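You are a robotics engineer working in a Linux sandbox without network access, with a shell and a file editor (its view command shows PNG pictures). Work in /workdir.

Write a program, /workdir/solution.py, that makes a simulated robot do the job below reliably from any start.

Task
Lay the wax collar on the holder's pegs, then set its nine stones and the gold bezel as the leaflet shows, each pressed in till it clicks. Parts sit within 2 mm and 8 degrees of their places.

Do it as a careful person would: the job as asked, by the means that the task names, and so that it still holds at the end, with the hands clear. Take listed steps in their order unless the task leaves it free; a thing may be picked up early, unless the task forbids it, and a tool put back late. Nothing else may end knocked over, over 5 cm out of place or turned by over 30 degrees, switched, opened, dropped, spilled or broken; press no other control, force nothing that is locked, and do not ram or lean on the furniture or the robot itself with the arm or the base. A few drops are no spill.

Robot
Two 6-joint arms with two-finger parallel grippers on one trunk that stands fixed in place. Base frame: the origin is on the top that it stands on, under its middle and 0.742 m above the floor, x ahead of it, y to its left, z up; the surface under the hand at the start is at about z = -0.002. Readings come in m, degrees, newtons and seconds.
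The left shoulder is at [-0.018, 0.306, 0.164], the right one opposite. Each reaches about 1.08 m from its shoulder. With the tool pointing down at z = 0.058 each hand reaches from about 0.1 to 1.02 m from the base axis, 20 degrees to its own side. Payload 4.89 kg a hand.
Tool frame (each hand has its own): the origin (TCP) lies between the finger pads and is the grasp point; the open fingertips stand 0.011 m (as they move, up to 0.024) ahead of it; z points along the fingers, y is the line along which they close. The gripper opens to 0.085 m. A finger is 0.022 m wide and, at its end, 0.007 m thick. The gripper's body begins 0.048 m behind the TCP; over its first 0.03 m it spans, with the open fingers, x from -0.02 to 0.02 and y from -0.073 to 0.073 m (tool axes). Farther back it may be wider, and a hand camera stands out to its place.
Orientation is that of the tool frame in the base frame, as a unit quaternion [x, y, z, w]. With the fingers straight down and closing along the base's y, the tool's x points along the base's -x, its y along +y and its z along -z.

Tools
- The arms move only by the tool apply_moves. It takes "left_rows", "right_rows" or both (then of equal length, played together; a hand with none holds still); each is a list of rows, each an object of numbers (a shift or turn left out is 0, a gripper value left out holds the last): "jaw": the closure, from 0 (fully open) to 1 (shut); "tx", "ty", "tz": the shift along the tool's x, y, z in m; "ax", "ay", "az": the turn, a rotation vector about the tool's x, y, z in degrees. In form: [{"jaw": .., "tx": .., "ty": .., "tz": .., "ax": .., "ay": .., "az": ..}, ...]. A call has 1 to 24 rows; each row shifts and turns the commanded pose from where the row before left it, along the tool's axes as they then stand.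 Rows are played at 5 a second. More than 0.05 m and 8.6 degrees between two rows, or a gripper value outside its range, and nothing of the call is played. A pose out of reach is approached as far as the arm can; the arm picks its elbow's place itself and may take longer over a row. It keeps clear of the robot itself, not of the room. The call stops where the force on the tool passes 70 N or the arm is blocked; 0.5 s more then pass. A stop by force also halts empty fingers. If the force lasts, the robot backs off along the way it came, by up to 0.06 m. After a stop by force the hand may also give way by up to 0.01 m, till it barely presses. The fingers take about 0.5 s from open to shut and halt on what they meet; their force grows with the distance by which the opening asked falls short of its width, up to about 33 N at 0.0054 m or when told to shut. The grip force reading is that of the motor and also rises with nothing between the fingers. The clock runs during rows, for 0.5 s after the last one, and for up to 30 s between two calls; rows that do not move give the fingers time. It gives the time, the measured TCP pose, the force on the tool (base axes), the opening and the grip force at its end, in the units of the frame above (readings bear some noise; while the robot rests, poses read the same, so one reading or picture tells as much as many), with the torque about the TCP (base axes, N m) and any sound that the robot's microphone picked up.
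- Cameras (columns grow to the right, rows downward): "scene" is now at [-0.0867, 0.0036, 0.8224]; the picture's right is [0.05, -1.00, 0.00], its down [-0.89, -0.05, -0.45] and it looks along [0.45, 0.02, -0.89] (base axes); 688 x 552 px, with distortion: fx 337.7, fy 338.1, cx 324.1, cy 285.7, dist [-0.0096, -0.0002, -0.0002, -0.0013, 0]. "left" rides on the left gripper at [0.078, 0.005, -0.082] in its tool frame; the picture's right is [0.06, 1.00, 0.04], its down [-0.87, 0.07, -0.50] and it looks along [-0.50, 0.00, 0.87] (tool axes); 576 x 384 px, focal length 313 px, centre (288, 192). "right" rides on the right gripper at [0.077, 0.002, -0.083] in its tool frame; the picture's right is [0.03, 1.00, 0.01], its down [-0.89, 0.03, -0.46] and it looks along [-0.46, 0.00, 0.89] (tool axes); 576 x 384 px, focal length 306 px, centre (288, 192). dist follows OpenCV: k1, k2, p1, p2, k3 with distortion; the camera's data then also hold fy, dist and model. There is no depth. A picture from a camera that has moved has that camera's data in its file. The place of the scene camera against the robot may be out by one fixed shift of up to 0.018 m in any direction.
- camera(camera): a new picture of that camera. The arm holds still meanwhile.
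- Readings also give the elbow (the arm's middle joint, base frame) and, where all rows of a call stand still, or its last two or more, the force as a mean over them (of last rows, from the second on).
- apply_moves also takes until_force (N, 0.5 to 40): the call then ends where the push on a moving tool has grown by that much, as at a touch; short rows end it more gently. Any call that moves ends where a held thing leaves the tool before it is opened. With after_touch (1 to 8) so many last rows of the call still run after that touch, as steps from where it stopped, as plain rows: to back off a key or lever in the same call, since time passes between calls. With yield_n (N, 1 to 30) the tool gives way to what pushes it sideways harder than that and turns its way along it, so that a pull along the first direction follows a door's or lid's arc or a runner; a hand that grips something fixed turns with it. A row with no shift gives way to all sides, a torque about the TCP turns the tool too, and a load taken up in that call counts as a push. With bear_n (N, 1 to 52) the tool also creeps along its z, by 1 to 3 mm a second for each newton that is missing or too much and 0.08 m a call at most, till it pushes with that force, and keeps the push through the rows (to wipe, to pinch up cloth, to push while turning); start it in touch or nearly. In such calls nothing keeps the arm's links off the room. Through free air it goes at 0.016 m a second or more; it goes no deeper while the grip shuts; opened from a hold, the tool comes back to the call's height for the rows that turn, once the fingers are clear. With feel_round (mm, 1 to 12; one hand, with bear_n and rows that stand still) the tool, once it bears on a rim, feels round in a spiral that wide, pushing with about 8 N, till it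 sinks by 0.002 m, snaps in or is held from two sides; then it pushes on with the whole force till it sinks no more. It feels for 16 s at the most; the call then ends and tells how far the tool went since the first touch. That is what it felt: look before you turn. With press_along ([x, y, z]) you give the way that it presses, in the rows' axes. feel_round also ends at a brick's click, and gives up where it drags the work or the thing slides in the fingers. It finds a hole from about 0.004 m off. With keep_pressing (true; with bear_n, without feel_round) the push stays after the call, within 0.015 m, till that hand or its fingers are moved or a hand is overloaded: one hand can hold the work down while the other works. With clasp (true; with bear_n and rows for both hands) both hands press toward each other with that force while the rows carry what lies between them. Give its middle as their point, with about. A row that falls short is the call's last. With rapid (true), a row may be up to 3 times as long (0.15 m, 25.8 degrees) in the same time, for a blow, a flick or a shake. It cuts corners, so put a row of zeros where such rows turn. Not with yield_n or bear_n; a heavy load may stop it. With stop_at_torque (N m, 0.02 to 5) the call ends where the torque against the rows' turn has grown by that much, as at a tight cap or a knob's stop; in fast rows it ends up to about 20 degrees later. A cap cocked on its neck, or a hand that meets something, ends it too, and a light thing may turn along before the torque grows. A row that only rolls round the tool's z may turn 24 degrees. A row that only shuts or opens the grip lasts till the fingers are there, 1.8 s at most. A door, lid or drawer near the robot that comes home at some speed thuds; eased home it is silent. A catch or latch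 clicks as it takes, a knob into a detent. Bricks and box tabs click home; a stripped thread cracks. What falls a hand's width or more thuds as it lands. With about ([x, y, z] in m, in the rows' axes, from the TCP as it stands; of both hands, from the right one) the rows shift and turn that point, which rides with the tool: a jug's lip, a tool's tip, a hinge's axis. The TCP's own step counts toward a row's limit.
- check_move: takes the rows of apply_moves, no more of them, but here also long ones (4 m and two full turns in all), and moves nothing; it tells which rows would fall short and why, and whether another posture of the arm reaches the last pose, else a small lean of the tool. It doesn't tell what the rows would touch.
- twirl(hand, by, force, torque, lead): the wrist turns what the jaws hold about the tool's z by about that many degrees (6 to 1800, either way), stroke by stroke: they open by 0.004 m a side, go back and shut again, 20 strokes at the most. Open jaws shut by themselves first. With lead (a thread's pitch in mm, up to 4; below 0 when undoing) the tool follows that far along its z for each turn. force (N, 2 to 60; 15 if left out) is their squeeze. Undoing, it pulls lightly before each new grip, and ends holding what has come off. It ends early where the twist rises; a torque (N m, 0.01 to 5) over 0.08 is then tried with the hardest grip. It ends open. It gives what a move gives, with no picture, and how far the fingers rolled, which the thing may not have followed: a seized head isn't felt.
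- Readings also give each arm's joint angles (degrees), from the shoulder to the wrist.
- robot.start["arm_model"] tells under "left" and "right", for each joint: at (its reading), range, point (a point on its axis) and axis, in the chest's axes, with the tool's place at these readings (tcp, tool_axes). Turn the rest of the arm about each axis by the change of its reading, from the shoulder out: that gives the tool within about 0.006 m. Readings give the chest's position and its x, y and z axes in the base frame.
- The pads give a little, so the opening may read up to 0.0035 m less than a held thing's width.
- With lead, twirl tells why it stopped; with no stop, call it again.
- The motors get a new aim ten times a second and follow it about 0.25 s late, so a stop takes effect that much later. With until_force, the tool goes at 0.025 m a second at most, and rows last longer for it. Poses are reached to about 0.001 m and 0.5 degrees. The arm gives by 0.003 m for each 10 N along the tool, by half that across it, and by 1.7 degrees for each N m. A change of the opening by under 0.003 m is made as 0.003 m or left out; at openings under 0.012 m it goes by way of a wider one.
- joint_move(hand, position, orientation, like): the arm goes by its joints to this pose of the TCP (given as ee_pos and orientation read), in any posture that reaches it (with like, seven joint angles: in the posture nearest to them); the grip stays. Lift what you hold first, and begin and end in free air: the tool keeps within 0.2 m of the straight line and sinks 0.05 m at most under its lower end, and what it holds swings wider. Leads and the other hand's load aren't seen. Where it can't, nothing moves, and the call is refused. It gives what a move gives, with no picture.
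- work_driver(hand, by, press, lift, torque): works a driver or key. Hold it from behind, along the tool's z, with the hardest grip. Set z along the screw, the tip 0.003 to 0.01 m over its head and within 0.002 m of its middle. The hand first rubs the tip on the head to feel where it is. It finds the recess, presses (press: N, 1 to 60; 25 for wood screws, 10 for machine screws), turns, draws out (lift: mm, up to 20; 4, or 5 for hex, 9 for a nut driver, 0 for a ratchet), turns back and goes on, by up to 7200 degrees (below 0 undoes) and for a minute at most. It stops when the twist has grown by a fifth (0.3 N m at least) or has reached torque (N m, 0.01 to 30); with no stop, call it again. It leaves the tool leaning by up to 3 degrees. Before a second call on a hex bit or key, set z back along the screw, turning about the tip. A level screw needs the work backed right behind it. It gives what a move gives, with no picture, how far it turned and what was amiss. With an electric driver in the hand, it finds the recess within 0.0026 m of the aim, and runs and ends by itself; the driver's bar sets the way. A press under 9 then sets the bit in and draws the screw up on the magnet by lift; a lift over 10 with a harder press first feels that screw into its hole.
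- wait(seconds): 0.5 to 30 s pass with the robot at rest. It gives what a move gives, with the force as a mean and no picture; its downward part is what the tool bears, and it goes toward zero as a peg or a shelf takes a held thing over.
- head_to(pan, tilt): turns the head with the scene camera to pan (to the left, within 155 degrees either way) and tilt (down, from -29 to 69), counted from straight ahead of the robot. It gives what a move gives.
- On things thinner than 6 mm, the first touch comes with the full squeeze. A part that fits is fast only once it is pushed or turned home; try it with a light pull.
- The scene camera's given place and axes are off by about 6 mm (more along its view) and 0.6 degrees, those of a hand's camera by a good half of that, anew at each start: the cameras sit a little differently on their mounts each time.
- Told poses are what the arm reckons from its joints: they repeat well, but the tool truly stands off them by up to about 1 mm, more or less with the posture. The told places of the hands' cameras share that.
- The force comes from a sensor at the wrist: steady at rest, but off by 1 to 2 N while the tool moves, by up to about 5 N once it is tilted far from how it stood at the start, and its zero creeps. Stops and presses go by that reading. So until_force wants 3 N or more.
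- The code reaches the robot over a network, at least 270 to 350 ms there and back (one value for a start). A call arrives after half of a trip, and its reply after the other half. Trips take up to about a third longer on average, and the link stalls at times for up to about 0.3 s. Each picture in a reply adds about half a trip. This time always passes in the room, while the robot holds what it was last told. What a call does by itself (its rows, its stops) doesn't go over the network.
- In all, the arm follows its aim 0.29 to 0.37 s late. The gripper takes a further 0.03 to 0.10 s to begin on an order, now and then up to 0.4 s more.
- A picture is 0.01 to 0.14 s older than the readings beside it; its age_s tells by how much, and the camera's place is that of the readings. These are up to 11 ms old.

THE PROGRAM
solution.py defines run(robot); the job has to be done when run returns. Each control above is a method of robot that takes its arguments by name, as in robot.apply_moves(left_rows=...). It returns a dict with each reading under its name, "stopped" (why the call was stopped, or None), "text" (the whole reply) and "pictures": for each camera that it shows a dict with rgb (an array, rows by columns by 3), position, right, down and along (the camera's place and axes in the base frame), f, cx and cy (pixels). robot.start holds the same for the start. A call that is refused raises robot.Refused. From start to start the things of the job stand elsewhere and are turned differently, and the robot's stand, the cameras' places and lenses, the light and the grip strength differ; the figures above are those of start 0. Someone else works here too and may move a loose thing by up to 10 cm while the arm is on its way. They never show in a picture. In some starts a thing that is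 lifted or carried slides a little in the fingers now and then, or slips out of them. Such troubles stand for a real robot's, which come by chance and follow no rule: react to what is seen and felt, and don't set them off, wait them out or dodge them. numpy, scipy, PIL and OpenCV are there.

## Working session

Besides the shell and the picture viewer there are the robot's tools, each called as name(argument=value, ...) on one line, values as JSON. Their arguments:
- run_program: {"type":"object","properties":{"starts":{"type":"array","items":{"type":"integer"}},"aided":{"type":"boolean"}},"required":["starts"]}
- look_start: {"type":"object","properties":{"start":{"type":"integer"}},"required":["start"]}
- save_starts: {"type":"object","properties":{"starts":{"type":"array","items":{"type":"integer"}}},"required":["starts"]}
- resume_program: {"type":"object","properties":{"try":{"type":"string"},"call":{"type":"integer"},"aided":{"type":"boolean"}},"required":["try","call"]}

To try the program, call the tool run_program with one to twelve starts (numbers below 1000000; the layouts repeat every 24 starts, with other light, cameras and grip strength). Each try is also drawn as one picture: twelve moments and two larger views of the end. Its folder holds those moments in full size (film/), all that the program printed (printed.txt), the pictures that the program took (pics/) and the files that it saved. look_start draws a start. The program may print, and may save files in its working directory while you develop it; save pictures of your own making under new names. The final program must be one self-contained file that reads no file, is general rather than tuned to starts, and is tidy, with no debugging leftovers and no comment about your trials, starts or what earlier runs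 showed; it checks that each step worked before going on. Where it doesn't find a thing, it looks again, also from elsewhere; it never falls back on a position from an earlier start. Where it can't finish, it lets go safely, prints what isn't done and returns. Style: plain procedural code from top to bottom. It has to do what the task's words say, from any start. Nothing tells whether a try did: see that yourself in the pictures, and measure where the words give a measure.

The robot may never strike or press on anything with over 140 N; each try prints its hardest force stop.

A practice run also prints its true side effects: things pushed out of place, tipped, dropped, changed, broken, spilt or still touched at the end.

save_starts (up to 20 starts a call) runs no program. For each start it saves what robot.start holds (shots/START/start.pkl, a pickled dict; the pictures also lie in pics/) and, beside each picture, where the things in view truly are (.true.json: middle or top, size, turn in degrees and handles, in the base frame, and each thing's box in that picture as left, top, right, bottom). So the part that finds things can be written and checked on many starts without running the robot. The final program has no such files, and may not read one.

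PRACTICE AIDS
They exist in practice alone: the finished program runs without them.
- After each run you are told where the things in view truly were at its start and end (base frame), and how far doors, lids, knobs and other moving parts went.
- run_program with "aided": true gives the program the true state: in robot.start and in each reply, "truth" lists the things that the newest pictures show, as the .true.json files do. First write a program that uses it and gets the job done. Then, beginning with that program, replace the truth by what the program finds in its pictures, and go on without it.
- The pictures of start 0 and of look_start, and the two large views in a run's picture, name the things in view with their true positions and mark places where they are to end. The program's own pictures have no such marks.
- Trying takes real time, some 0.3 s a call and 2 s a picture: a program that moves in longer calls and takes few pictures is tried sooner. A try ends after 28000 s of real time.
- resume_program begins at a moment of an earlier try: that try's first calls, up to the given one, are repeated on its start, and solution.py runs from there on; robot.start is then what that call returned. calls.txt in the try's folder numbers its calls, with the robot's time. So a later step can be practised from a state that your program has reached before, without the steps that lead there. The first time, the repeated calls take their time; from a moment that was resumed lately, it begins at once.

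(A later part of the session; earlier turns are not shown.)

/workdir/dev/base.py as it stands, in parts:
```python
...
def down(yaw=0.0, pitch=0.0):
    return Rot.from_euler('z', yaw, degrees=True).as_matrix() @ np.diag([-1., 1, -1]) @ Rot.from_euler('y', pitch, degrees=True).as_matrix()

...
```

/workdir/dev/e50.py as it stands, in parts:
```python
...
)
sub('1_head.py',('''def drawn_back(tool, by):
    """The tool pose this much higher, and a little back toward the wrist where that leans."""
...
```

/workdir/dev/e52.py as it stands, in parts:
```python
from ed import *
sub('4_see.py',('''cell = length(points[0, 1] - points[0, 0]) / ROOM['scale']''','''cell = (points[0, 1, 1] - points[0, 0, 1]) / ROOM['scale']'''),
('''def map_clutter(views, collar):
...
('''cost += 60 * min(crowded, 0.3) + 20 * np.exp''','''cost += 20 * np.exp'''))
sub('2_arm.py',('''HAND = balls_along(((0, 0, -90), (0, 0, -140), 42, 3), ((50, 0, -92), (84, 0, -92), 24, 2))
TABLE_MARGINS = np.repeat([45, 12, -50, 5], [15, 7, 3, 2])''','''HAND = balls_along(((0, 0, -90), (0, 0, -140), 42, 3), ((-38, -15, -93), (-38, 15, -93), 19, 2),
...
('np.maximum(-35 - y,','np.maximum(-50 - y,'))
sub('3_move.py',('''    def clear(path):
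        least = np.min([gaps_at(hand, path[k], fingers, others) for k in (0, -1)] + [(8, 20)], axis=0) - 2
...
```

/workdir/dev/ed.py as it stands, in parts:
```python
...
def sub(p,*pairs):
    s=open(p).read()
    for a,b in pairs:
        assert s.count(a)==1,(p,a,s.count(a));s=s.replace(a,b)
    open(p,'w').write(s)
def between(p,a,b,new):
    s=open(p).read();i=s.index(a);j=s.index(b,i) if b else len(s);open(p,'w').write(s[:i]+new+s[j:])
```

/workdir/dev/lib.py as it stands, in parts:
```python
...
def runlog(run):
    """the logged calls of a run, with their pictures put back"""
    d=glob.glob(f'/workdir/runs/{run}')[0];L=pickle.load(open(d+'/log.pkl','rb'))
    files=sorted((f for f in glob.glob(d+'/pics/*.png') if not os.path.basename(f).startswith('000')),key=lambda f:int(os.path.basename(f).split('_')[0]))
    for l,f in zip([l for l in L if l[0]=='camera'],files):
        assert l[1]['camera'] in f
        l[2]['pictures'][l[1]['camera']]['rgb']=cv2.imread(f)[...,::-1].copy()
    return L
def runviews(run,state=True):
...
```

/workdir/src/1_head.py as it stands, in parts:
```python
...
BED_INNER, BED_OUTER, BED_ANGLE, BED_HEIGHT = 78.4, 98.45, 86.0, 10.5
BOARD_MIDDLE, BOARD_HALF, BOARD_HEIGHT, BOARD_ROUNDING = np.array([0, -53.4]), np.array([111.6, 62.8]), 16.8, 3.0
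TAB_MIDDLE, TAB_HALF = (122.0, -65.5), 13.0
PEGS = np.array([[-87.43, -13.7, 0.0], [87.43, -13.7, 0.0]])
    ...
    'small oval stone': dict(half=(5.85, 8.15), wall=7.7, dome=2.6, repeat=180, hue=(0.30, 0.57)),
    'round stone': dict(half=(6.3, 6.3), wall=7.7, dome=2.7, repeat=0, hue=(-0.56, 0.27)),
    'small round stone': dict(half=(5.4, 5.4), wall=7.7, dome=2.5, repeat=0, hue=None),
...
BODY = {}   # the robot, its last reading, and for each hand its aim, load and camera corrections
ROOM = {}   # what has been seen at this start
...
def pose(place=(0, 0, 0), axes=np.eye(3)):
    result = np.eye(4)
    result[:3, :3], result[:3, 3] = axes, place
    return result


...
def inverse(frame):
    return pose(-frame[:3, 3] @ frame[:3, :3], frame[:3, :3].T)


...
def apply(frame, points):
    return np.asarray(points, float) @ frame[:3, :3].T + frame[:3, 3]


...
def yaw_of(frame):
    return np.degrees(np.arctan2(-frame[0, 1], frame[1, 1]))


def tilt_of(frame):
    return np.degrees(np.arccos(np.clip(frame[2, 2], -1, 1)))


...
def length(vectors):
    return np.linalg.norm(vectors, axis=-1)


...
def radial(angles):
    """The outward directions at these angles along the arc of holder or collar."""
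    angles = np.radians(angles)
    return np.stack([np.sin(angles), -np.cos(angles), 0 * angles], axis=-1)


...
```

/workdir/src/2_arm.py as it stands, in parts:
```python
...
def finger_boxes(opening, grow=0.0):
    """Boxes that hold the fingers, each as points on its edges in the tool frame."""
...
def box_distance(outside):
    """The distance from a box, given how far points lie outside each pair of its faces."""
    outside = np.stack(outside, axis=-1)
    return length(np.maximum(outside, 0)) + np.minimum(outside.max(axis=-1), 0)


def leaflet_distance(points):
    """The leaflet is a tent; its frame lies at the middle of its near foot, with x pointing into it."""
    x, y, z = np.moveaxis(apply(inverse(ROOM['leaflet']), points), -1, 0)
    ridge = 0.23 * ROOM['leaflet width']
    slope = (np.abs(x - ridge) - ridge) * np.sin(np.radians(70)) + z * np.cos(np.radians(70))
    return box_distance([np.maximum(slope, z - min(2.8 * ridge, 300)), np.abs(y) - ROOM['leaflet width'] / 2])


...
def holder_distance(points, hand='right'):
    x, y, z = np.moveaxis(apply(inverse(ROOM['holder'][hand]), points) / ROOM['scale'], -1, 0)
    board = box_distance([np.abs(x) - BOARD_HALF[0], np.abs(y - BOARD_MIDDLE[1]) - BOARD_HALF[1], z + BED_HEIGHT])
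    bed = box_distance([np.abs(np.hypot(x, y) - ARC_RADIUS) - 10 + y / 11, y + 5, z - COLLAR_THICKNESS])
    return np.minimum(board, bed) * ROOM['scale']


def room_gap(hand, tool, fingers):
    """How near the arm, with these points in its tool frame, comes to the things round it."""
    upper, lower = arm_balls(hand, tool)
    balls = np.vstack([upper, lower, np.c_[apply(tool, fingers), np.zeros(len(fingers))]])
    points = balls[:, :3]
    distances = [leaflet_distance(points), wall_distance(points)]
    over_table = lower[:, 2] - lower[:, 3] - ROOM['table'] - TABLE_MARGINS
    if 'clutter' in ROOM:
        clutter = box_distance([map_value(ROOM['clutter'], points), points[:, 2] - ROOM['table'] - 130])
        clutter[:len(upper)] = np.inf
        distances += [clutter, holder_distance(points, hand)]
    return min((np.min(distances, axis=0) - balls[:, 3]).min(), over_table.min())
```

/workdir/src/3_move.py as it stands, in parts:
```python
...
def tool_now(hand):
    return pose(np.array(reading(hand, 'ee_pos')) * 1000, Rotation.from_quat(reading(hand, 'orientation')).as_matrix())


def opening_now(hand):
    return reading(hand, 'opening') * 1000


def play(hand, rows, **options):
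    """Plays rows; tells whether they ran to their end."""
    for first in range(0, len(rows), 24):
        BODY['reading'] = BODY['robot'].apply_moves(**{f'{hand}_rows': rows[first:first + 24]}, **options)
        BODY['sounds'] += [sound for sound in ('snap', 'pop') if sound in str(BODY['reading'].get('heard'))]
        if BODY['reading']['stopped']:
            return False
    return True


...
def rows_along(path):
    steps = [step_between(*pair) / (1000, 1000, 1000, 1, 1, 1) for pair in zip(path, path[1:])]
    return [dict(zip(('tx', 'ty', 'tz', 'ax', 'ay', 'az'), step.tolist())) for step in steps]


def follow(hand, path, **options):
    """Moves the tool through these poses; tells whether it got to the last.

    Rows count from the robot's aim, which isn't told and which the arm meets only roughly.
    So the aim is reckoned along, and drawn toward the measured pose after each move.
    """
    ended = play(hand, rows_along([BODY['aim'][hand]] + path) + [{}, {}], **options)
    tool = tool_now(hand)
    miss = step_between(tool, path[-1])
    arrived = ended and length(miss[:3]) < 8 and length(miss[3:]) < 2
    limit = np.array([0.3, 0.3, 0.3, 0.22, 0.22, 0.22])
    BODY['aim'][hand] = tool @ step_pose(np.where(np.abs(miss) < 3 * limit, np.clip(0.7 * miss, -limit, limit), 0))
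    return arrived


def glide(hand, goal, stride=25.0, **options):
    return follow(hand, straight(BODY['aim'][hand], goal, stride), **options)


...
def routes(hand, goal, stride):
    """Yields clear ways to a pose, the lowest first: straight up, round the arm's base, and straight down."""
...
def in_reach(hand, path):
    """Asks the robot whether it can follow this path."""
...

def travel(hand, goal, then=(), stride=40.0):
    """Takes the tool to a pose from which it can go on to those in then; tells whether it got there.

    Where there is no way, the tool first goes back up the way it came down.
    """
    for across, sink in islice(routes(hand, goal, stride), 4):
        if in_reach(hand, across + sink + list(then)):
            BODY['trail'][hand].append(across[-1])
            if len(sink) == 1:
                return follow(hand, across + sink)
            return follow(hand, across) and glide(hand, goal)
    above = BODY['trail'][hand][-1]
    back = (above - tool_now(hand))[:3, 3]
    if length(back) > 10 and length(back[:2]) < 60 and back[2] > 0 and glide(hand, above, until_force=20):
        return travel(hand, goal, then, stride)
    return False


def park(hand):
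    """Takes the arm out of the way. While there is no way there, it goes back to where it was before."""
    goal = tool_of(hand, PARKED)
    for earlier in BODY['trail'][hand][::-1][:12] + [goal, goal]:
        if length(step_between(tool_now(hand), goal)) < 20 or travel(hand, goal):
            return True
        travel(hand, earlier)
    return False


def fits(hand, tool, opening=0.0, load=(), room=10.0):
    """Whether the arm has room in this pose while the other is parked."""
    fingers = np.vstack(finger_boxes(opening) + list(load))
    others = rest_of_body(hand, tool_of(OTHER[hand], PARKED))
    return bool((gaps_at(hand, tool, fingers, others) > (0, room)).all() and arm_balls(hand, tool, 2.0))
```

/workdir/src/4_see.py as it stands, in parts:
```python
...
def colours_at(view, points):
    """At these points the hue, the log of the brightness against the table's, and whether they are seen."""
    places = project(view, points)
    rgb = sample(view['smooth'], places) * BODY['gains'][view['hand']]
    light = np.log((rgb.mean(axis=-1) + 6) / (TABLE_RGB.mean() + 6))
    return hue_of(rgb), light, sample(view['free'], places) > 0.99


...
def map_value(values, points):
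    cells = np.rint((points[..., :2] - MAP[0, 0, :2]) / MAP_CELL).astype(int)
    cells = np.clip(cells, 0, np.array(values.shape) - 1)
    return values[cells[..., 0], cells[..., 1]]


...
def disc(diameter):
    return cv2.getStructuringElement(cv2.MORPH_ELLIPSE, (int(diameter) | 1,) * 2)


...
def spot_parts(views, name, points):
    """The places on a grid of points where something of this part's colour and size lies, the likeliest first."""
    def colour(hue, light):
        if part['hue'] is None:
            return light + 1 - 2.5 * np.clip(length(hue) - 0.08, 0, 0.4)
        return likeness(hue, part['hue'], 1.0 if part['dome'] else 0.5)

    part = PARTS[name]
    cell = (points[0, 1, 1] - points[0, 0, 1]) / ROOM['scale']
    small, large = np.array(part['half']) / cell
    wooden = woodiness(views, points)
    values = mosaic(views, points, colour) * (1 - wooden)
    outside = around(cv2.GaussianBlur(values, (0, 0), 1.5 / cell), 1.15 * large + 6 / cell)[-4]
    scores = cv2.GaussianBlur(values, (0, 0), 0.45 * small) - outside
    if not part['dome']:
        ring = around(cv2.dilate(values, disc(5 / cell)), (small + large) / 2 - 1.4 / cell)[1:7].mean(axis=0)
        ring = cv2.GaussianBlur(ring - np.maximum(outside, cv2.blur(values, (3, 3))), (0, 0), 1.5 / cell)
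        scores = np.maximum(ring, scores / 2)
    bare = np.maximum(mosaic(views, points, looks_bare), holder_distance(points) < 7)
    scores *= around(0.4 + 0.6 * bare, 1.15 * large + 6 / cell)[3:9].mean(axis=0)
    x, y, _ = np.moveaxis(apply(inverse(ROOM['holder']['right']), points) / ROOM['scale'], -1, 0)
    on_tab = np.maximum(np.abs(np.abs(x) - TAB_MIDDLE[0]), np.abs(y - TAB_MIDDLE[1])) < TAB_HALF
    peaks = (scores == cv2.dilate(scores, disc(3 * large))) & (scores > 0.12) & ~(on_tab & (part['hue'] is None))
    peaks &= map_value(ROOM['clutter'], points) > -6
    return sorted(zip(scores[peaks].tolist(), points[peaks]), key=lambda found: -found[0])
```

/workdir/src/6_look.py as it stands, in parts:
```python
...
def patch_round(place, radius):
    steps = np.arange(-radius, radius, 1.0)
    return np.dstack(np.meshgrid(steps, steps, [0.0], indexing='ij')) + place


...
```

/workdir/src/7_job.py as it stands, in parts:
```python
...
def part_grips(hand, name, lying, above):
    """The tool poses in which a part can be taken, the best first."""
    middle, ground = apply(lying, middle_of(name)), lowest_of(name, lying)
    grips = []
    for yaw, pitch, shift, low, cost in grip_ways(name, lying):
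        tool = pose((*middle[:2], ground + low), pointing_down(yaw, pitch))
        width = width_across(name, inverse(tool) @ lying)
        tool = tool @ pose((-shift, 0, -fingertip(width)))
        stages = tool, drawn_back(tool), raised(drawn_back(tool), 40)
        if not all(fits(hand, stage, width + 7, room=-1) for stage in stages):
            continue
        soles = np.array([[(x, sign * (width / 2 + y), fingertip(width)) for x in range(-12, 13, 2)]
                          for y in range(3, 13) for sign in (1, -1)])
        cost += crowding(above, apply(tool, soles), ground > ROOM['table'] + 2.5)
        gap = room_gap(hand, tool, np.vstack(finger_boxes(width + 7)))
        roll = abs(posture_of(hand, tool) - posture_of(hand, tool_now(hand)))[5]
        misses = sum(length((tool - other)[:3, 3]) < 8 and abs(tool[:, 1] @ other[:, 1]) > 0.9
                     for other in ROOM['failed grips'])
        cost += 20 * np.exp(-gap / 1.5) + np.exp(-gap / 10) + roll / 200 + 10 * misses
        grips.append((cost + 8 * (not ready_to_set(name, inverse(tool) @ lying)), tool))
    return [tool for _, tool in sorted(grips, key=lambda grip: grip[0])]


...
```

View /workdir/view/a.png

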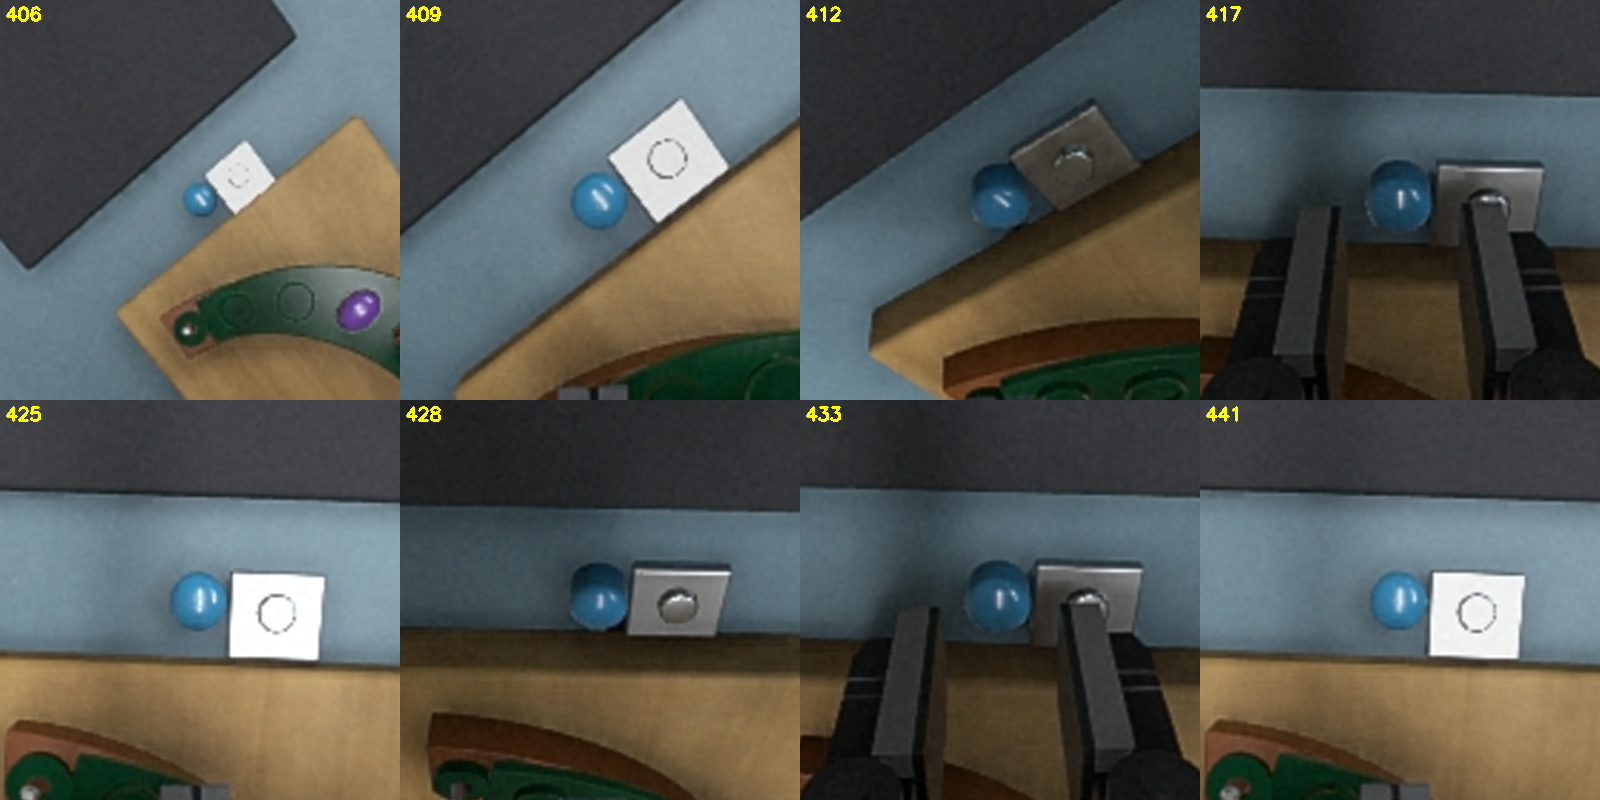

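```bash
cd /workdir/dev && cat > e54.py <<'E'
from ed import *
sub('3_move.py',('''    for first in range(0, len(rows), 24):
        BODY['reading'] = BODY['robot'].apply_moves(**{f'{hand}_rows': rows[first:first + 24]}, **options)
        BODY['sounds'] += [sound for sound in ('snap', 'pop') if sound in str(BODY['reading'].get('heard'))]
        if BODY['reading']['stopped']:
            return False
    return True
''','''    BODY['reading'] = BODY['robot'].apply_moves(**{f'{hand}_rows': rows}, **options)
    BODY['sounds'] += [sound for sound in ('snap', 'pop') if sound in str(BODY['reading'].get('heard'))]
    return not BODY['reading']['stopped']
'''),
('''    ended = play(hand, rows_along([BODY['aim'][hand]] + path) + [{}, {}], **options)
    tool = tool_now(hand)
    miss''','''    if len(path) > 22:
        return follow(hand, path[:22], **options) and follow(hand, path[22:], **options)
    ended = play(hand, rows_along([BODY['aim'][hand]] + path) + [{}, {}], **options)
    tool = tool_now(hand)
    miss'''))
between('3_move.py','def travel(','def park(','''def back_out(hand):
    """Takes the tool back up to about where it came down from; tells whether it has done so."""
    above = BODY['trail'][hand][-1]
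    back = (above - tool_now(hand))[:3, 3]
    if back[2] < 10 or length(back[:2]) > 60:
        return False
    beside = [pose(shift) @ above for shift in 35 * radial(np.arange(0, 360, 45))]
    goals = [above] + [goal for goal in beside if fits(hand, goal, opening_now(hand))]
    return any(in_reach(hand, [goal]) and glide(hand, goal, until_force=20) for goal in goals)


def travel(hand, goal, then=(), stride=40.0):
    """Takes the tool to a pose from which it can go on to those in then; tells whether it got there."""
    for across, sink in islice(routes(hand, goal, stride), 4):
        if in_reach(hand, across + sink + list(then)):
            BODY['trail'][hand].append(across[-1])
            if len(sink) == 1:
                return follow(hand, across + sink)
            return follow(hand, across) and glide(hand, goal)
    return back_out(hand) and travel(hand, goal, then, stride)


''')
sub('3_move.py',('''            BODY['trail'][hand].append(across[-1])
            if len(sink) == 1:
                return follow(hand, across + sink)
            return follow(hand, across) and glide(hand, goal)
''','''            if not follow(hand, across + sink if len(sink) == 1 else across):
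                return False
            BODY['trail'][hand].append(across[-1])
            return len(sink) == 1 or glide(hand, goal)
'''))
sub('2_arm.py',('''    """The leaflet is a tent; its frame lies at the middle of its near foot, with x pointing into it."""
    x, y, z = np.moveaxis(apply(inverse(ROOM['leaflet']), points), -1, 0)
    ridge = 0.23 * ROOM['leaflet width']
    slope = (np.abs(x - ridge) - ridge) * np.sin(np.radians(70)) + z * np.cos(np.radians(70))
    return box_distance([np.maximum(slope, z - min(2.8 * ridge, 300)), np.abs(y) - ROOM['leaflet width'] / 2])
''','''    """The leaflet leans back, and all behind it counts as part of it. Its frame lies at the middle of its foot."""
    x, y, z = np.moveaxis(apply(inverse(ROOM['leaflet']), points), -1, 0)
    width, before = ROOM['leaflet width'], z * np.cos(np.radians(70)) - x * np.sin(np.radians(70))
    return box_distance([np.maximum(before, z - min(0.65 * width, 300)), np.abs(y) - width / 2])
'''),
('''def room_gap(''','''def tab_distance(points, hand='right'):
    """The distance from the two metal tabs by which the holder is screwed down."""
    x, y, z = np.moveaxis(apply(inverse(ROOM['holder'][hand]), points) / ROOM['scale'], -1, 0)
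    return box_distance([np.abs(np.abs(x) - TAB_MIDDLE[0]) - TAB_HALF, np.abs(y - TAB_MIDDLE[1]) - TAB_HALF,
                         z + BED_HEIGHT + BOARD_HEIGHT - TAB_HEIGHT]) * ROOM['scale']


def room_gap('''),
('distances += [clutter, holder_distance(points, hand)]','distances += [clutter, holder_distance(points, hand), tab_distance(points, hand)]'))
sub('1_head.py',('TAB_MIDDLE, TAB_HALF = (122.0, -65.5), 13.0','TAB_MIDDLE, TAB_HALF, TAB_HEIGHT = (122.0, -65.5), 10.0, 6.0'))
sub('4_see.py',('''    x, y, _ = np.moveaxis(apply(inverse(ROOM['holder']['right']), points) / ROOM['scale'], -1, 0)
    on_tab = np.maximum(np.abs(np.abs(x) - TAB_MIDDLE[0]), np.abs(y - TAB_MIDDLE[1])) < TAB_HALF
    peaks = (scores == cv2.dilate(scores, disc(3 * large))) & (scores > 0.12) & ~(on_tab & (part['hue'] is None))
    peaks &= map_value(ROOM['clutter'], points) > -6
''','''    peaks = (scores == cv2.dilate(scores, disc(3 * large))) & (scores > 0.12)
    peaks &= (map_value(ROOM['clutter'], points) > -6) & ((tab_distance(points) > 3.5) | bool(part['hue']))
'''))
E
python e54.py && cat > m12.py <<'E'
from lib import *
V={v['n']:v for v in runviews('046_start149')};L=runlog('046_start149');BODY['reading']=L[411][2];ROOM['failed grips']=[];ROOM['set']={}
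for v in (V[409],V[425],V[441]):
    P=patch_round(np.array([300.,-70,ROOM['table']+3]),40);hue,light,seen=colours_at(v,P);q=apply(inverse(ROOM['holder']['left']),P[(light>.35)&(length(hue)<.25)&(length(P[...,:2]-(306,-70))>6)])/ROOM['scale'];print(q.min(0),q.max(0))
P=pose((306.3,-69.9,-.5));G=part_grips('left','round stone',P,V[409]);print(len(G))
for g in G[:5]: print(g[:3,3],yaw_of(g).round(),(180-tilt_of(g)).round(),g[:2,2],room_gap('left',g,np.vstack(finger_boxes(19.6))).round(1))
E
python m12.py; awk '$1>=775 && $1<=812' ../runs/046_start149/trace.txt | grep "take_part\|lower_until" | cut -c1-150
```

```text
[112.59 -75.78 -23.86] [131.9  -54.58 -23.86]
[112.33 -75.91 -23.86] [131.86 -54.16 -23.86]
[112.33 -75.78 -23.86] [131.96 -54.16 -23.86]
9
[310.8  -77.69  27.09] 120.0 0.0 [0. 0.] -0.4
[310.8  -77.69  27.09] -60.0 0.0 [0. 0.] -0.4
[309.9  -83.33  24.21] -75.0 52.0 [-0.2   0.76] 0.2
[312.66 -76.26  27.09] -45.0 0.0 [0. 0.] -0.9
[307.73 -72.38  28.23] 120.0 12.0 [ 0.1  -0.18] -0.9
 780  take_part(left round stone <309.4 -73.8 -1.1 y-180.0 t0.0> view) -> None
 786   lower_until_touch(left <306.2 -73.7 26.4 y-0.0 t0.0> 10) -> 7.38
 796  take_part(left round stone <309.3 -73.6 -1.1 y-180.0 t0.0> view) -> <-11.3 -0.0 25.4 y133.2 t52.1>
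 802   lower_until_touch(left <316.3 -85.6 23.6 y-60.0 t52.0> 10) -> -0.26
 811   lower_until_touch(left <438.0 181.1 20.5 y90.0 t52.1> 0) -> 4.10
```

```bash
cd /workdir; ls; ls src dev; wc -l src/*.py; cat dev/build.py
```

```text
dev
pics
runs
shots
solution.py
src
src_034
src_044
start0
view
dev:
a.txt
b.txt
b1.py
ba.pkl
ba.py
ba2.py
ba3.pkl
ba3.py
ba4.pkl
ba4.py
ba5.py
ba6.py
ba7.py
base.py
build.py
c1.py
c2.py
c3.py
dig.py
dr2.py
drops.py
ds
ds.py
e.py
e1.py
e2.py
e3.py
e4.py
e5.py
e50.py
e51.py
e52.py
e53.py
e54.py
e6.py
e7.py
e8.py
e9.py
ed.py
eh.py
g1.py
g10.py
g11.py
g12.py
g13.py
g2.py
g3.py
g4.pkl
g4.py
g5.py
g6.py
g7.py
g8.py
g9.py
geo.py
h1.py
h2.py
h3.py
h4.py
h4a.txt
h4b.txt
h5.py
h6.py
k1.py
layouts.pkl
lib.py
m1.pkl
m1.py
m10.py
m11.py
m12.py
m2.py
m3.pkl
m3.py
m4.py
m5.py
m6.py
m7.py
m8.py
m9.py
mont.py
p1.pkl
p1.py
p2.pkl
p2.py
p3.pkl
p3.py
p4.py
p5.pkl
p5.py
p6.py
p7.py
q1.py
q2.py
q3.py
q4.py
q5.py
q6.py
q7.py
r1.py
show.py
stack0.0015.npy
stack0.npy
sv.py
t1.py
t2.py
t3.py
t4.py
t5.py
t6.py
t7.py
t8.py
t9.py
tilts.py
tr.py
traced.txt
u1.pkl
u1.py
u2.py
u3.py
u4.py
u5.py
u6.py
u7.pkl
u7.py
u8.py
u9.py
v1.py
w1.py
wrap.py
x1.py
x2.py
x3.py
x4.py
x5.py
x6.py
x7.py
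x8.py

src:
1_head.py
2_arm.py
3_move.py
4_see.py
5_fit.py
6_look.py
7_job.py
  134 src/1_head.py
  142 src/2_arm.py
  144 src/3_move.py
  272 src/4_see.py
  159 src/5_fit.py
  292 src/6_look.py
  475 src/7_job.py
 1618 total
import glob,sys
src=''.join(open(f).read() for f in sorted(glob.glob('/workdir/src/[0-9]_*.py'))).rstrip()+'\n'
args=sys.argv[1:]
if 'final' not in args:
    for a in args: src+=open(a).read()
    src+='\nTRACED=%r\n'%(tuple(open('/workdir/dev/traced.txt').read().split()),)+open('/workdir/dev/wrap.py').read()
compile(src,'solution.py','exec');open('/workdir/solution.py','w').write(src);print(len(src.split('\n')),'lines')
```

```bash
cd /workdir/src; cat 1_head.py 2_arm.py 3_move.py
```

```text
"""Lays the wax collar on the holder's pegs, then sets its nine stones and the gold bezel.

Lengths are in mm and angles in degrees. A pose is a 4 x 4 matrix in the base frame.
One hand works at a time, while the other is parked high up.
"""
from itertools import islice, product

import cv2
import numpy as np
from scipy import ndimage
from scipy.spatial.transform import Rotation

# The robot. The left arm is the mirror image of the right one.
SIDE = {'left': -1, 'right': 1}
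OTHER = {'left': 'right', 'right': 'left'}
HUB, PLATE_HALF = np.array([60.0, -420.0, 164.0]), 100.0
UPPER_ARM, FOREARM, WRIST_ASIDE, WRIST_OUT, HAND_LENGTH = 425.0, 392.0, 134.0, 100.0, 242.0
PARKED = np.array([55.0, 260.0, 700.0, 0.0, 0.0, 55.0])
FULL_OPENING = 85.3
UP = np.array([0.0, 0.0, 1.0])
SIGHT = np.array([0.0, -0.2, 1.0])   # in a hand camera's frame, a line of sight well clear of the fingers
CARRY_HEIGHT = 90.0
OWN_WIDTH = 525.0

# The work at its usual size; all of it is scaled together by the size that the holder is seen to have.
# Holder and collar have their origin at the arc's centre, on their top face, and y toward the open side.
ARC_RADIUS = 88.5
BED_INNER, BED_OUTER, BED_ANGLE, BED_HEIGHT = 78.4, 98.45, 86.0, 10.5
BOARD_MIDDLE, BOARD_HALF, BOARD_HEIGHT, BOARD_ROUNDING = np.array([0, -53.4]), np.array([111.6, 62.8]), 16.8, 3.0
TAB_MIDDLE, TAB_HALF, TAB_HEIGHT = (122.0, -65.5), 10.0, 6.0
PEGS = np.array([[-87.43, -13.7, 0.0], [87.43, -13.7, 0.0]])
COLLAR_THICKNESS, COLLAR_ROUNDING, COLLAR_ANGLE, EYELET_RADIUS, RIM_HEIGHT = 3.9, 0.8, 75.0, 6.8, 3.3

# A part has its origin under its middle. 'repeat' is the turn after which it looks the same (0: round).
PARTS = {
    'large oval stone': dict(half=(9.0, 12.3), wall=7.8, dome=3.8, repeat=180, hue=(0.38, -0.75)),
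    'gold bezel': dict(half=(14.05, 17.3), wall=7.7, dome=0.0, repeat=180, hue=(0.08, -0.30)),
    'square stone': dict(half=(6.8, 6.8), wall=7.3, dome=3.0, repeat=90, hue=(0.70, 0.06)),
    'small oval stone': dict(half=(5.85, 8.15), wall=7.7, dome=2.6, repeat=180, hue=(0.30, 0.57)),
    'round stone': dict(half=(6.3, 6.3), wall=7.7, dome=2.7, repeat=0, hue=(-0.56, 0.27)),
    'small round stone': dict(half=(5.4, 5.4), wall=7.7, dome=2.5, repeat=0, hue=None),
}
BEADS, BEAD_HEIGHT = 24, 0.5

# The leaflet's steps: each part, and the angle of its seat along the collar.
STEPS = [('large oval stone', 0.0), ('gold bezel', 0.0),
         ('square stone', 20.2), ('square stone', -20.2),
         ('small oval stone', 37.45), ('small oval stone', -37.45),
         ('round stone', 53.7), ('round stone', -53.7),
         ('small round stone', 68.8), ('small round stone', -68.8)]

BODY = {}   # the robot, its last reading, and for each hand its aim, load and camera corrections
ROOM = {}   # what has been seen at this start


# ---------------------------------------------------------------- geometry

def turn(x=0.0, y=0.0, z=0.0):
    """The rotation matrix of a rotation vector."""
    return cv2.Rodrigues(np.radians([x, y, z]))[0]


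def pose(place=(0, 0, 0), axes=np.eye(3)):
    result = np.eye(4)
    result[:3, :3], result[:3, 3] = axes, place
    return result


def step_pose(step):
    """The pose made of a shift and a rotation vector."""
    return pose(step[:3], turn(*step[3:6]))


def inverse(frame):
    return pose(-frame[:3, 3] @ frame[:3, :3], frame[:3, :3].T)


def step_between(first, second):
    """The shift and the rotation vector that lead from one pose to another, in the axes of the first."""
    change = inverse(first) @ second
    return np.r_[change[:3, 3], Rotation.from_matrix(change[:3, :3]).as_rotvec(degrees=True)]


def apply(frame, points):
    return np.asarray(points, float) @ frame[:3, :3].T + frame[:3, 3]


def raised(frame, by):
    return pose(by * UP) @ frame


def drawn_back(tool):
    """The tool pose a little higher, and a little back toward the wrist where that leans."""
    return pose(22 * (UP - tool[:3, 2] * (1, 1, 0))) @ tool


def pointing_down(yaw, pitch=0.0):
    """Tool axes. At yaw 0 the camera is on the robot's side; pitch leans the wrist away from the camera."""
    return turn(z=yaw) @ np.diag([-1.0, 1.0, -1.0]) @ turn(y=pitch)


def yaw_of(frame):
    return np.degrees(np.arctan2(-frame[0, 1], frame[1, 1]))


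def tilt_of(frame):
    return np.degrees(np.arccos(np.clip(frame[2, 2], -1, 1)))


def wrapped(angle, period=360.0):
    return (angle + period / 2) % period - period / 2


def length(vectors):
    return np.linalg.norm(vectors, axis=-1)


def unit(vectors):
    return vectors / np.maximum(length(vectors), 1e-9)[..., None]


def radial(angles):
    """The outward directions at these angles along the arc of holder or collar."""
    angles = np.radians(angles)
    return np.stack([np.sin(angles), -np.cos(angles), 0 * angles], axis=-1)


def straight(first, second, stride=40.0, twist=7.5):
    """The poses along a straight way, without the first."""
    step = step_between(first, second)
    count = int(max(length(step[:3]) / stride, length(step[3:]) / twist)) + 1
    return [first @ step_pose(step * (k + 1) / count) for k in range(count)]


# ---------------------------------------------------------------- where the arms fit

def mirrored(hand, frame):
    flip = np.diag([1.0, SIDE[hand], 1.0, 1.0])
    return flip @ frame @ flip


def posture_of(hand, tool):
    """A tool pose as the arm's swing, the tool's reach and height, and the three angles of the wrist."""
    tool = mirrored(hand, tool)
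    x, y, _ = tool[:3, 3] - HAND_LENGTH * tool[:3, 2] - HUB
    swing = np.degrees(np.arctan2(y, x) - np.arcsin(min(1.0, WRIST_ASIDE / np.hypot(x, y))))
    axes = turn(z=-swing) @ tool[:3, :3] @ pointing_down(0)
    nod, lean = np.degrees([np.arctan2(axes[0, 2], axes[2, 2]), np.arcsin(-axes[1, 2])])
    roll = -np.degrees(np.arctan2(axes[1, 0], axes[1, 1]))
    return np.array([swing, (tool[:3, 3] - HUB) @ turn(z=swing)[:, 0], tool[2, 3], nod, lean, roll])


def tool_of(hand, posture):
    swing, reach, height, nod, lean, roll = posture
    axes = turn(y=nod) @ turn(x=lean) @ pointing_down(-roll)
    place = (reach, WRIST_ASIDE + HAND_LENGTH * axes[1, 2], height - HUB[2])
    return mirrored(hand, pose(HUB, turn(z=swing)) @ pose(place, axes))


def fingertip(opening):
    """How far the fingertips stand ahead of the tool's origin."""
    return 24.0 - 13.0 * (max(opening, 0.0) / 85.0) ** 2.5


def finger_boxes(opening, grow=0.0):
    """Boxes that hold the fingers, each as points on its edges in the tool frame."""
    inner, tip = opening / 2, fingertip(opening)
    sizes = ((11, inner + 7.5, -30, tip), (11, inner + 16, -50, tip - 14),
             (14, inner + 30, -60, tip - 38), (20, 63 + opening / 8.5, -70, tip - 60))
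    return [np.array([[x * (half + grow), sign * y, z] for x in (-1, 0, 1)
                      for y in (inner - grow, outer + grow) for z in (back, front + grow)])
            for sign in (1, -1) for half, outer, back, front in sizes]


def balls_along(*links):
    """Rows of x, y, z and radius that fill links given as start, end, radius and count."""
    return np.vstack([np.c_[np.linspace(start, end, count), np.full(count, radius)]
                      for start, end, radius, count in links])


POLE = balls_along(((0, 0, 10), (0, 0, 40), 50, 2), ((0, 0, 85), (40, 0, 85), 28, 3),
                   ((0, 0, 100), (-120, 0, 760), 28, 20), ((-110, -50, 830), (-110, 50, 830), 50, 3))
HAND = balls_along(((0, 0, -90), (0, 0, -140), 42, 3), ((-38, -15, -93), (-38, 15, -93), 19, 2),
                   ((50, 0, -92), (84, 0, -92), 24, 2))
TABLE_MARGINS = np.repeat([45, 12, -50, 5], [15, 7, 5, 2])   # for the balls of forearm, wrist, gripper and camera


def arm_balls(hand, tool, spare=0.0):
    """Balls that fill the arm up to the elbow, and from there on; None unless it reaches with this much to spare."""
    swing, _, _, nod, _, roll = posture_of(hand, tool)
    out, aside, _ = turn(z=swing).T
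    same = mirrored(hand, tool)
    knuckle = same[:3, 3] - HAND_LENGTH * same[:3, 2]
    wrist = knuckle - WRIST_OUT * turn(z=swing) @ turn(y=nod)[:, 0]
    reach, rise = (wrist - HUB) @ out, wrist[2] - HUB[2]
    span = np.hypot(reach, rise)
    if min(span / 3 - 43, UPPER_ARM + FOREARM - span - 2, 173 - abs(roll), (knuckle - HUB) @ out / 3 - 38) < spare:
        return None
    lift = np.arctan2(reach, rise) - np.arccos((span ** 2 + UPPER_ARM ** 2 - FOREARM ** 2) / (2 * span * UPPER_ARM))
    elbow = HUB + UPPER_ARM * (np.sin(lift) * out + np.cos(lift) * UP)
    upper = balls_along((HUB - 150 * UP, HUB, 60, 5), (HUB + 38 * aside, HUB + 158 * aside, 60, 4),
                        (HUB + 138 * aside, elbow + 138 * aside, 50, 11), (elbow + 27 * aside, elbow + 147 * aside, 55, 4))
    lower = balls_along((elbow + 7 * aside, wrist - 127 * aside, 38, 10), (wrist - 140 * aside, wrist, 40, 5),
                        (wrist, knuckle, 40, 4), (knuckle, knuckle + 70 * same[:3, 2], 40, 3))
    flip = (1, SIDE[hand], 1, 1)
    return upper * flip, np.vstack([lower * flip, np.c_[apply(tool, HAND[:, :3]), HAND[:, 3]]])


def gap_between(first, second):
    return (length(first[:, None, :3] - second[:, :3]) - first[:, 3:] - second[:, 3]).min()


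def body_gap(hand, tool, fingers, others):
    """How much farther than the robot demands the arm keeps from itself and from the rest of the robot."""
    balls = arm_balls(hand, tool)
    if balls is None:
        return -np.inf
    upper, lower = balls
    lower = np.vstack([lower, np.c_[apply(tool, fingers), np.zeros(len(fingers))]])
    return min(gap_between(lower[10:15], upper) - 55, gap_between(lower[15:], upper) - 24,
               gap_between(np.vstack([upper, lower]), others))


def rest_of_body(hand, other_tool):
    """The balls of the head's pole and of the other arm, with the room that the robot keeps round them."""
    arm = np.vstack(arm_balls(OTHER[hand], other_tool) or [POLE[:0]])
    return np.vstack([POLE[:5] - (0, 0, 0, 3), POLE[5:] + (0, 0, 0, 18), arm + (0, 0, 0, 36)])


def box_distance(outside):
    """The distance from a box, given how far points lie outside each pair of its faces."""
    outside = np.stack(outside, axis=-1)
    return length(np.maximum(outside, 0)) + np.minimum(outside.max(axis=-1), 0)


def leaflet_distance(points):
    """The leaflet leans back, and all behind it counts as part of it. Its frame lies at the middle of its foot."""
    x, y, z = np.moveaxis(apply(inverse(ROOM['leaflet']), points), -1, 0)
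    width, before = ROOM['leaflet width'], z * np.cos(np.radians(70)) - x * np.sin(np.radians(70))
    return box_distance([np.maximum(before, z - min(0.65 * width, 300)), np.abs(y) - width / 2])


def wall_distance(points):
    """Walls may stand along the table's far and left edges."""
    x, y, _ = apply(inverse(ROOM['corner']), points).T
    return np.minimum(15 - x, np.maximum(-50 - y, OWN_WIDTH - points[:, 1]))


def holder_distance(points, hand='right'):
    x, y, z = np.moveaxis(apply(inverse(ROOM['holder'][hand]), points) / ROOM['scale'], -1, 0)
    board = box_distance([np.abs(x) - BOARD_HALF[0], np.abs(y - BOARD_MIDDLE[1]) - BOARD_HALF[1], z + BED_HEIGHT])
    bed = box_distance([np.abs(np.hypot(x, y) - ARC_RADIUS) - 10 + y / 11, y + 5, z - COLLAR_THICKNESS])
    return np.minimum(board, bed) * ROOM['scale']


def tab_distance(points, hand='right'):
    """The distance from the two metal tabs by which the holder is screwed down."""
    x, y, z = np.moveaxis(apply(inverse(ROOM['holder'][hand]), points) / ROOM['scale'], -1, 0)
    return box_distance([np.abs(np.abs(x) - TAB_MIDDLE[0]) - TAB_HALF, np.abs(y - TAB_MIDDLE[1]) - TAB_HALF,
                         z + BED_HEIGHT + BOARD_HEIGHT - TAB_HEIGHT]) * ROOM['scale']


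def room_gap(hand, tool, fingers):
    """How near the arm, with these points in its tool frame, comes to the things round it."""
    upper, lower = arm_balls(hand, tool)
    balls = np.vstack([upper, lower, np.c_[apply(tool, fingers), np.zeros(len(fingers))]])
    points = balls[:, :3]
    distances = [leaflet_distance(points), wall_distance(points)]
    over_table = lower[:, 2] - lower[:, 3] - ROOM['table'] - TABLE_MARGINS
    if 'clutter' in ROOM:
        clutter = box_distance([map_value(ROOM['clutter'], points), points[:, 2] - ROOM['table'] - 130])
        clutter[:len(upper)] = np.inf
        distances += [clutter, holder_distance(points, hand), tab_distance(points, hand)]
    return min((np.min(distances, axis=0) - balls[:, 3]).min(), over_table.min())


# ---------------------------------------------------------------- moving

def reading(hand, name):
    return BODY['reading'][f'{hand}_{name}']


def tool_now(hand):
    return pose(np.array(reading(hand, 'ee_pos')) * 1000, Rotation.from_quat(reading(hand, 'orientation')).as_matrix())


def opening_now(hand):
    return reading(hand, 'opening') * 1000


def play(hand, rows, **options):
    """Plays rows; tells whether they ran to their end."""
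    BODY['reading'] = BODY['robot'].apply_moves(**{f'{hand}_rows': rows}, **options)
    BODY['sounds'] += [sound for sound in ('snap', 'pop') if sound in str(BODY['reading'].get('heard'))]
    return not BODY['reading']['stopped']


def open_to(hand, opening):
    play(hand, [dict(jaw=float(np.clip(1 - opening / FULL_OPENING, 0, 1))), {}, {}])


def rows_along(path):
    steps = [step_between(*pair) / (1000, 1000, 1000, 1, 1, 1) for pair in zip(path, path[1:])]
    return [dict(zip(('tx', 'ty', 'tz', 'ax', 'ay', 'az'), step.tolist())) for step in steps]


def follow(hand, path, **options):
    """Moves the tool through these poses; tells whether it got to the last.

    Rows count from the robot's aim, which isn't told and which the arm meets only roughly.
    So the aim is reckoned along, and drawn toward the measured pose after each move.
    """
    if len(path) > 22:
        return follow(hand, path[:22], **options) and follow(hand, path[22:], **options)
    ended = play(hand, rows_along([BODY['aim'][hand]] + path) + [{}, {}], **options)
    tool = tool_now(hand)
    miss = step_between(tool, path[-1])
    arrived = ended and length(miss[:3]) < 8 and length(miss[3:]) < 2
    limit = np.array([0.3, 0.3, 0.3, 0.22, 0.22, 0.22])
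    BODY['aim'][hand] = tool @ step_pose(np.where(np.abs(miss) < 3 * limit, np.clip(0.7 * miss, -limit, limit), 0))
    return arrived


def glide(hand, goal, stride=25.0, **options):
    return follow(hand, straight(BODY['aim'][hand], goal, stride), **options)


def swung(hand, first, second, stride):
    """The poses on the way from one posture to another, without the first."""
    change = np.abs(second - first)
    way = length([np.radians(change[0]) * (max(first[1], second[1]) + 50), change[1], change[2]]) + 4.3 * change[4]
    twist = abs((second - first) @ (1, 0, 0, 0, 0, -1)) + change[0] / 2 + change[3] + change[4]
    count = int(max(way, 5.3 * twist) / stride) + 1
    return [tool_of(hand, posture) for posture in np.linspace(first, second, count + 1)[1:]]


def gaps_at(hand, tool, fingers, others):
    """The arm's clearance from the robot and from the room."""
    body = body_gap(hand, tool, fingers, others)
    return np.array([body, room_gap(hand, tool, fingers) if body > -np.inf else body])


def routes(hand, goal, stride):
    """Yields clear ways to a pose, the lowest first: straight up, round the arm's base, and straight down."""
    start = BODY['aim'][hand]
    fingers = np.vstack(finger_boxes(opening_now(hand)) + BODY['load'])
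    others = rest_of_body(hand, tool_now(OTHER[hand]))
    floor = -38, min(8, *(gaps_at(hand, end, fingers, others)[1] for end in (start, goal)))

    def clear(path):
        least = np.min([gaps_at(hand, path[k], fingers, others) for k in (0, -1)] + [(8, 20)], axis=0)
        return all((gaps_at(hand, tool, fingers, others) > np.maximum(least, floor) - 2).all() for tool in path)

    if arm_balls(hand, goal, 1.0) is None:
        return
    for height in (CARRY_HEIGHT, 180, 350):
        ends = [raised(end, max(0, ROOM['table'] + height - end[2, 3])) for end in (start, goal)]
        rise, sink = straight(start, ends[0], stride), straight(ends[1], goal, stride)
        if not (clear([start] + rise) and clear([ends[1]] + sink)):
            continue
        first, last = (posture_of(hand, end) for end in ends)
        detours = [[np.r_[stop[0], reach, stop[2:]] for stop in between]
                   for between in ([(first + last) / 2], [first, last]) for reach in (420, 330, 520, 250)]
        for detour in [[]] + detours:
            stops = [first] + detour + [last]
            across = [tool for pair in zip(stops, stops[1:]) for tool in swung(hand, *pair, stride)]
            if clear([ends[0]] + across):
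                yield rise + across, sink


def in_reach(hand, path):
    """Asks the robot whether it can follow this path."""
    path = [BODY['aim'][hand]] + path
    picked = np.unique(np.linspace(0, len(path) - 1, 25).round().astype(int))
    try:
        reply = BODY['robot'].check_move(**{f'{hand}_rows': rows_along([path[k] for k in picked])})
    except BODY['robot'].Refused:
        return False
    return 'fall short' not in reply['text']


def back_out(hand):
    """Takes the tool back up to about where it came down from; tells whether it has done so."""
    above = BODY['trail'][hand][-1]
    back = (above - tool_now(hand))[:3, 3]
    if back[2] < 10 or length(back[:2]) > 60:
        return False
    beside = [pose(shift) @ above for shift in 35 * radial(np.arange(0, 360, 45))]
    goals = [above] + [goal for goal in beside if fits(hand, goal, opening_now(hand))]
    return any(in_reach(hand, [goal]) and glide(hand, goal, until_force=20) for goal in goals)


def travel(hand, goal, then=(), stride=40.0):
    """Takes the tool to a pose from which it can go on to those in then; tells whether it got there."""
    for across, sink in islice(routes(hand, goal, stride), 4):
        if in_reach(hand, across + sink + list(then)):
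            if not follow(hand, across + sink if len(sink) == 1 else across):
                return False
            BODY['trail'][hand].append(across[-1])
            return len(sink) == 1 or glide(hand, goal)
    return back_out(hand) and travel(hand, goal, then, stride)


def park(hand):
    """Takes the arm out of the way. While there is no way there, it goes back to where it was before."""
    goal = tool_of(hand, PARKED)
    for earlier in BODY['trail'][hand][::-1][:12] + [goal, goal]:
        if length(step_between(tool_now(hand), goal)) < 20 or travel(hand, goal):
            return True
        travel(hand, earlier)
    return False


def fits(hand, tool, opening=0.0, load=(), room=10.0):
    """Whether the arm has room in this pose while the other is parked."""
    fingers = np.vstack(finger_boxes(opening) + list(load))
    others = rest_of_body(hand, tool_of(OTHER[hand], PARKED))
    return bool((gaps_at(hand, tool, fingers, others) > (0, room)).all() and arm_balls(hand, tool, 2.0))
```

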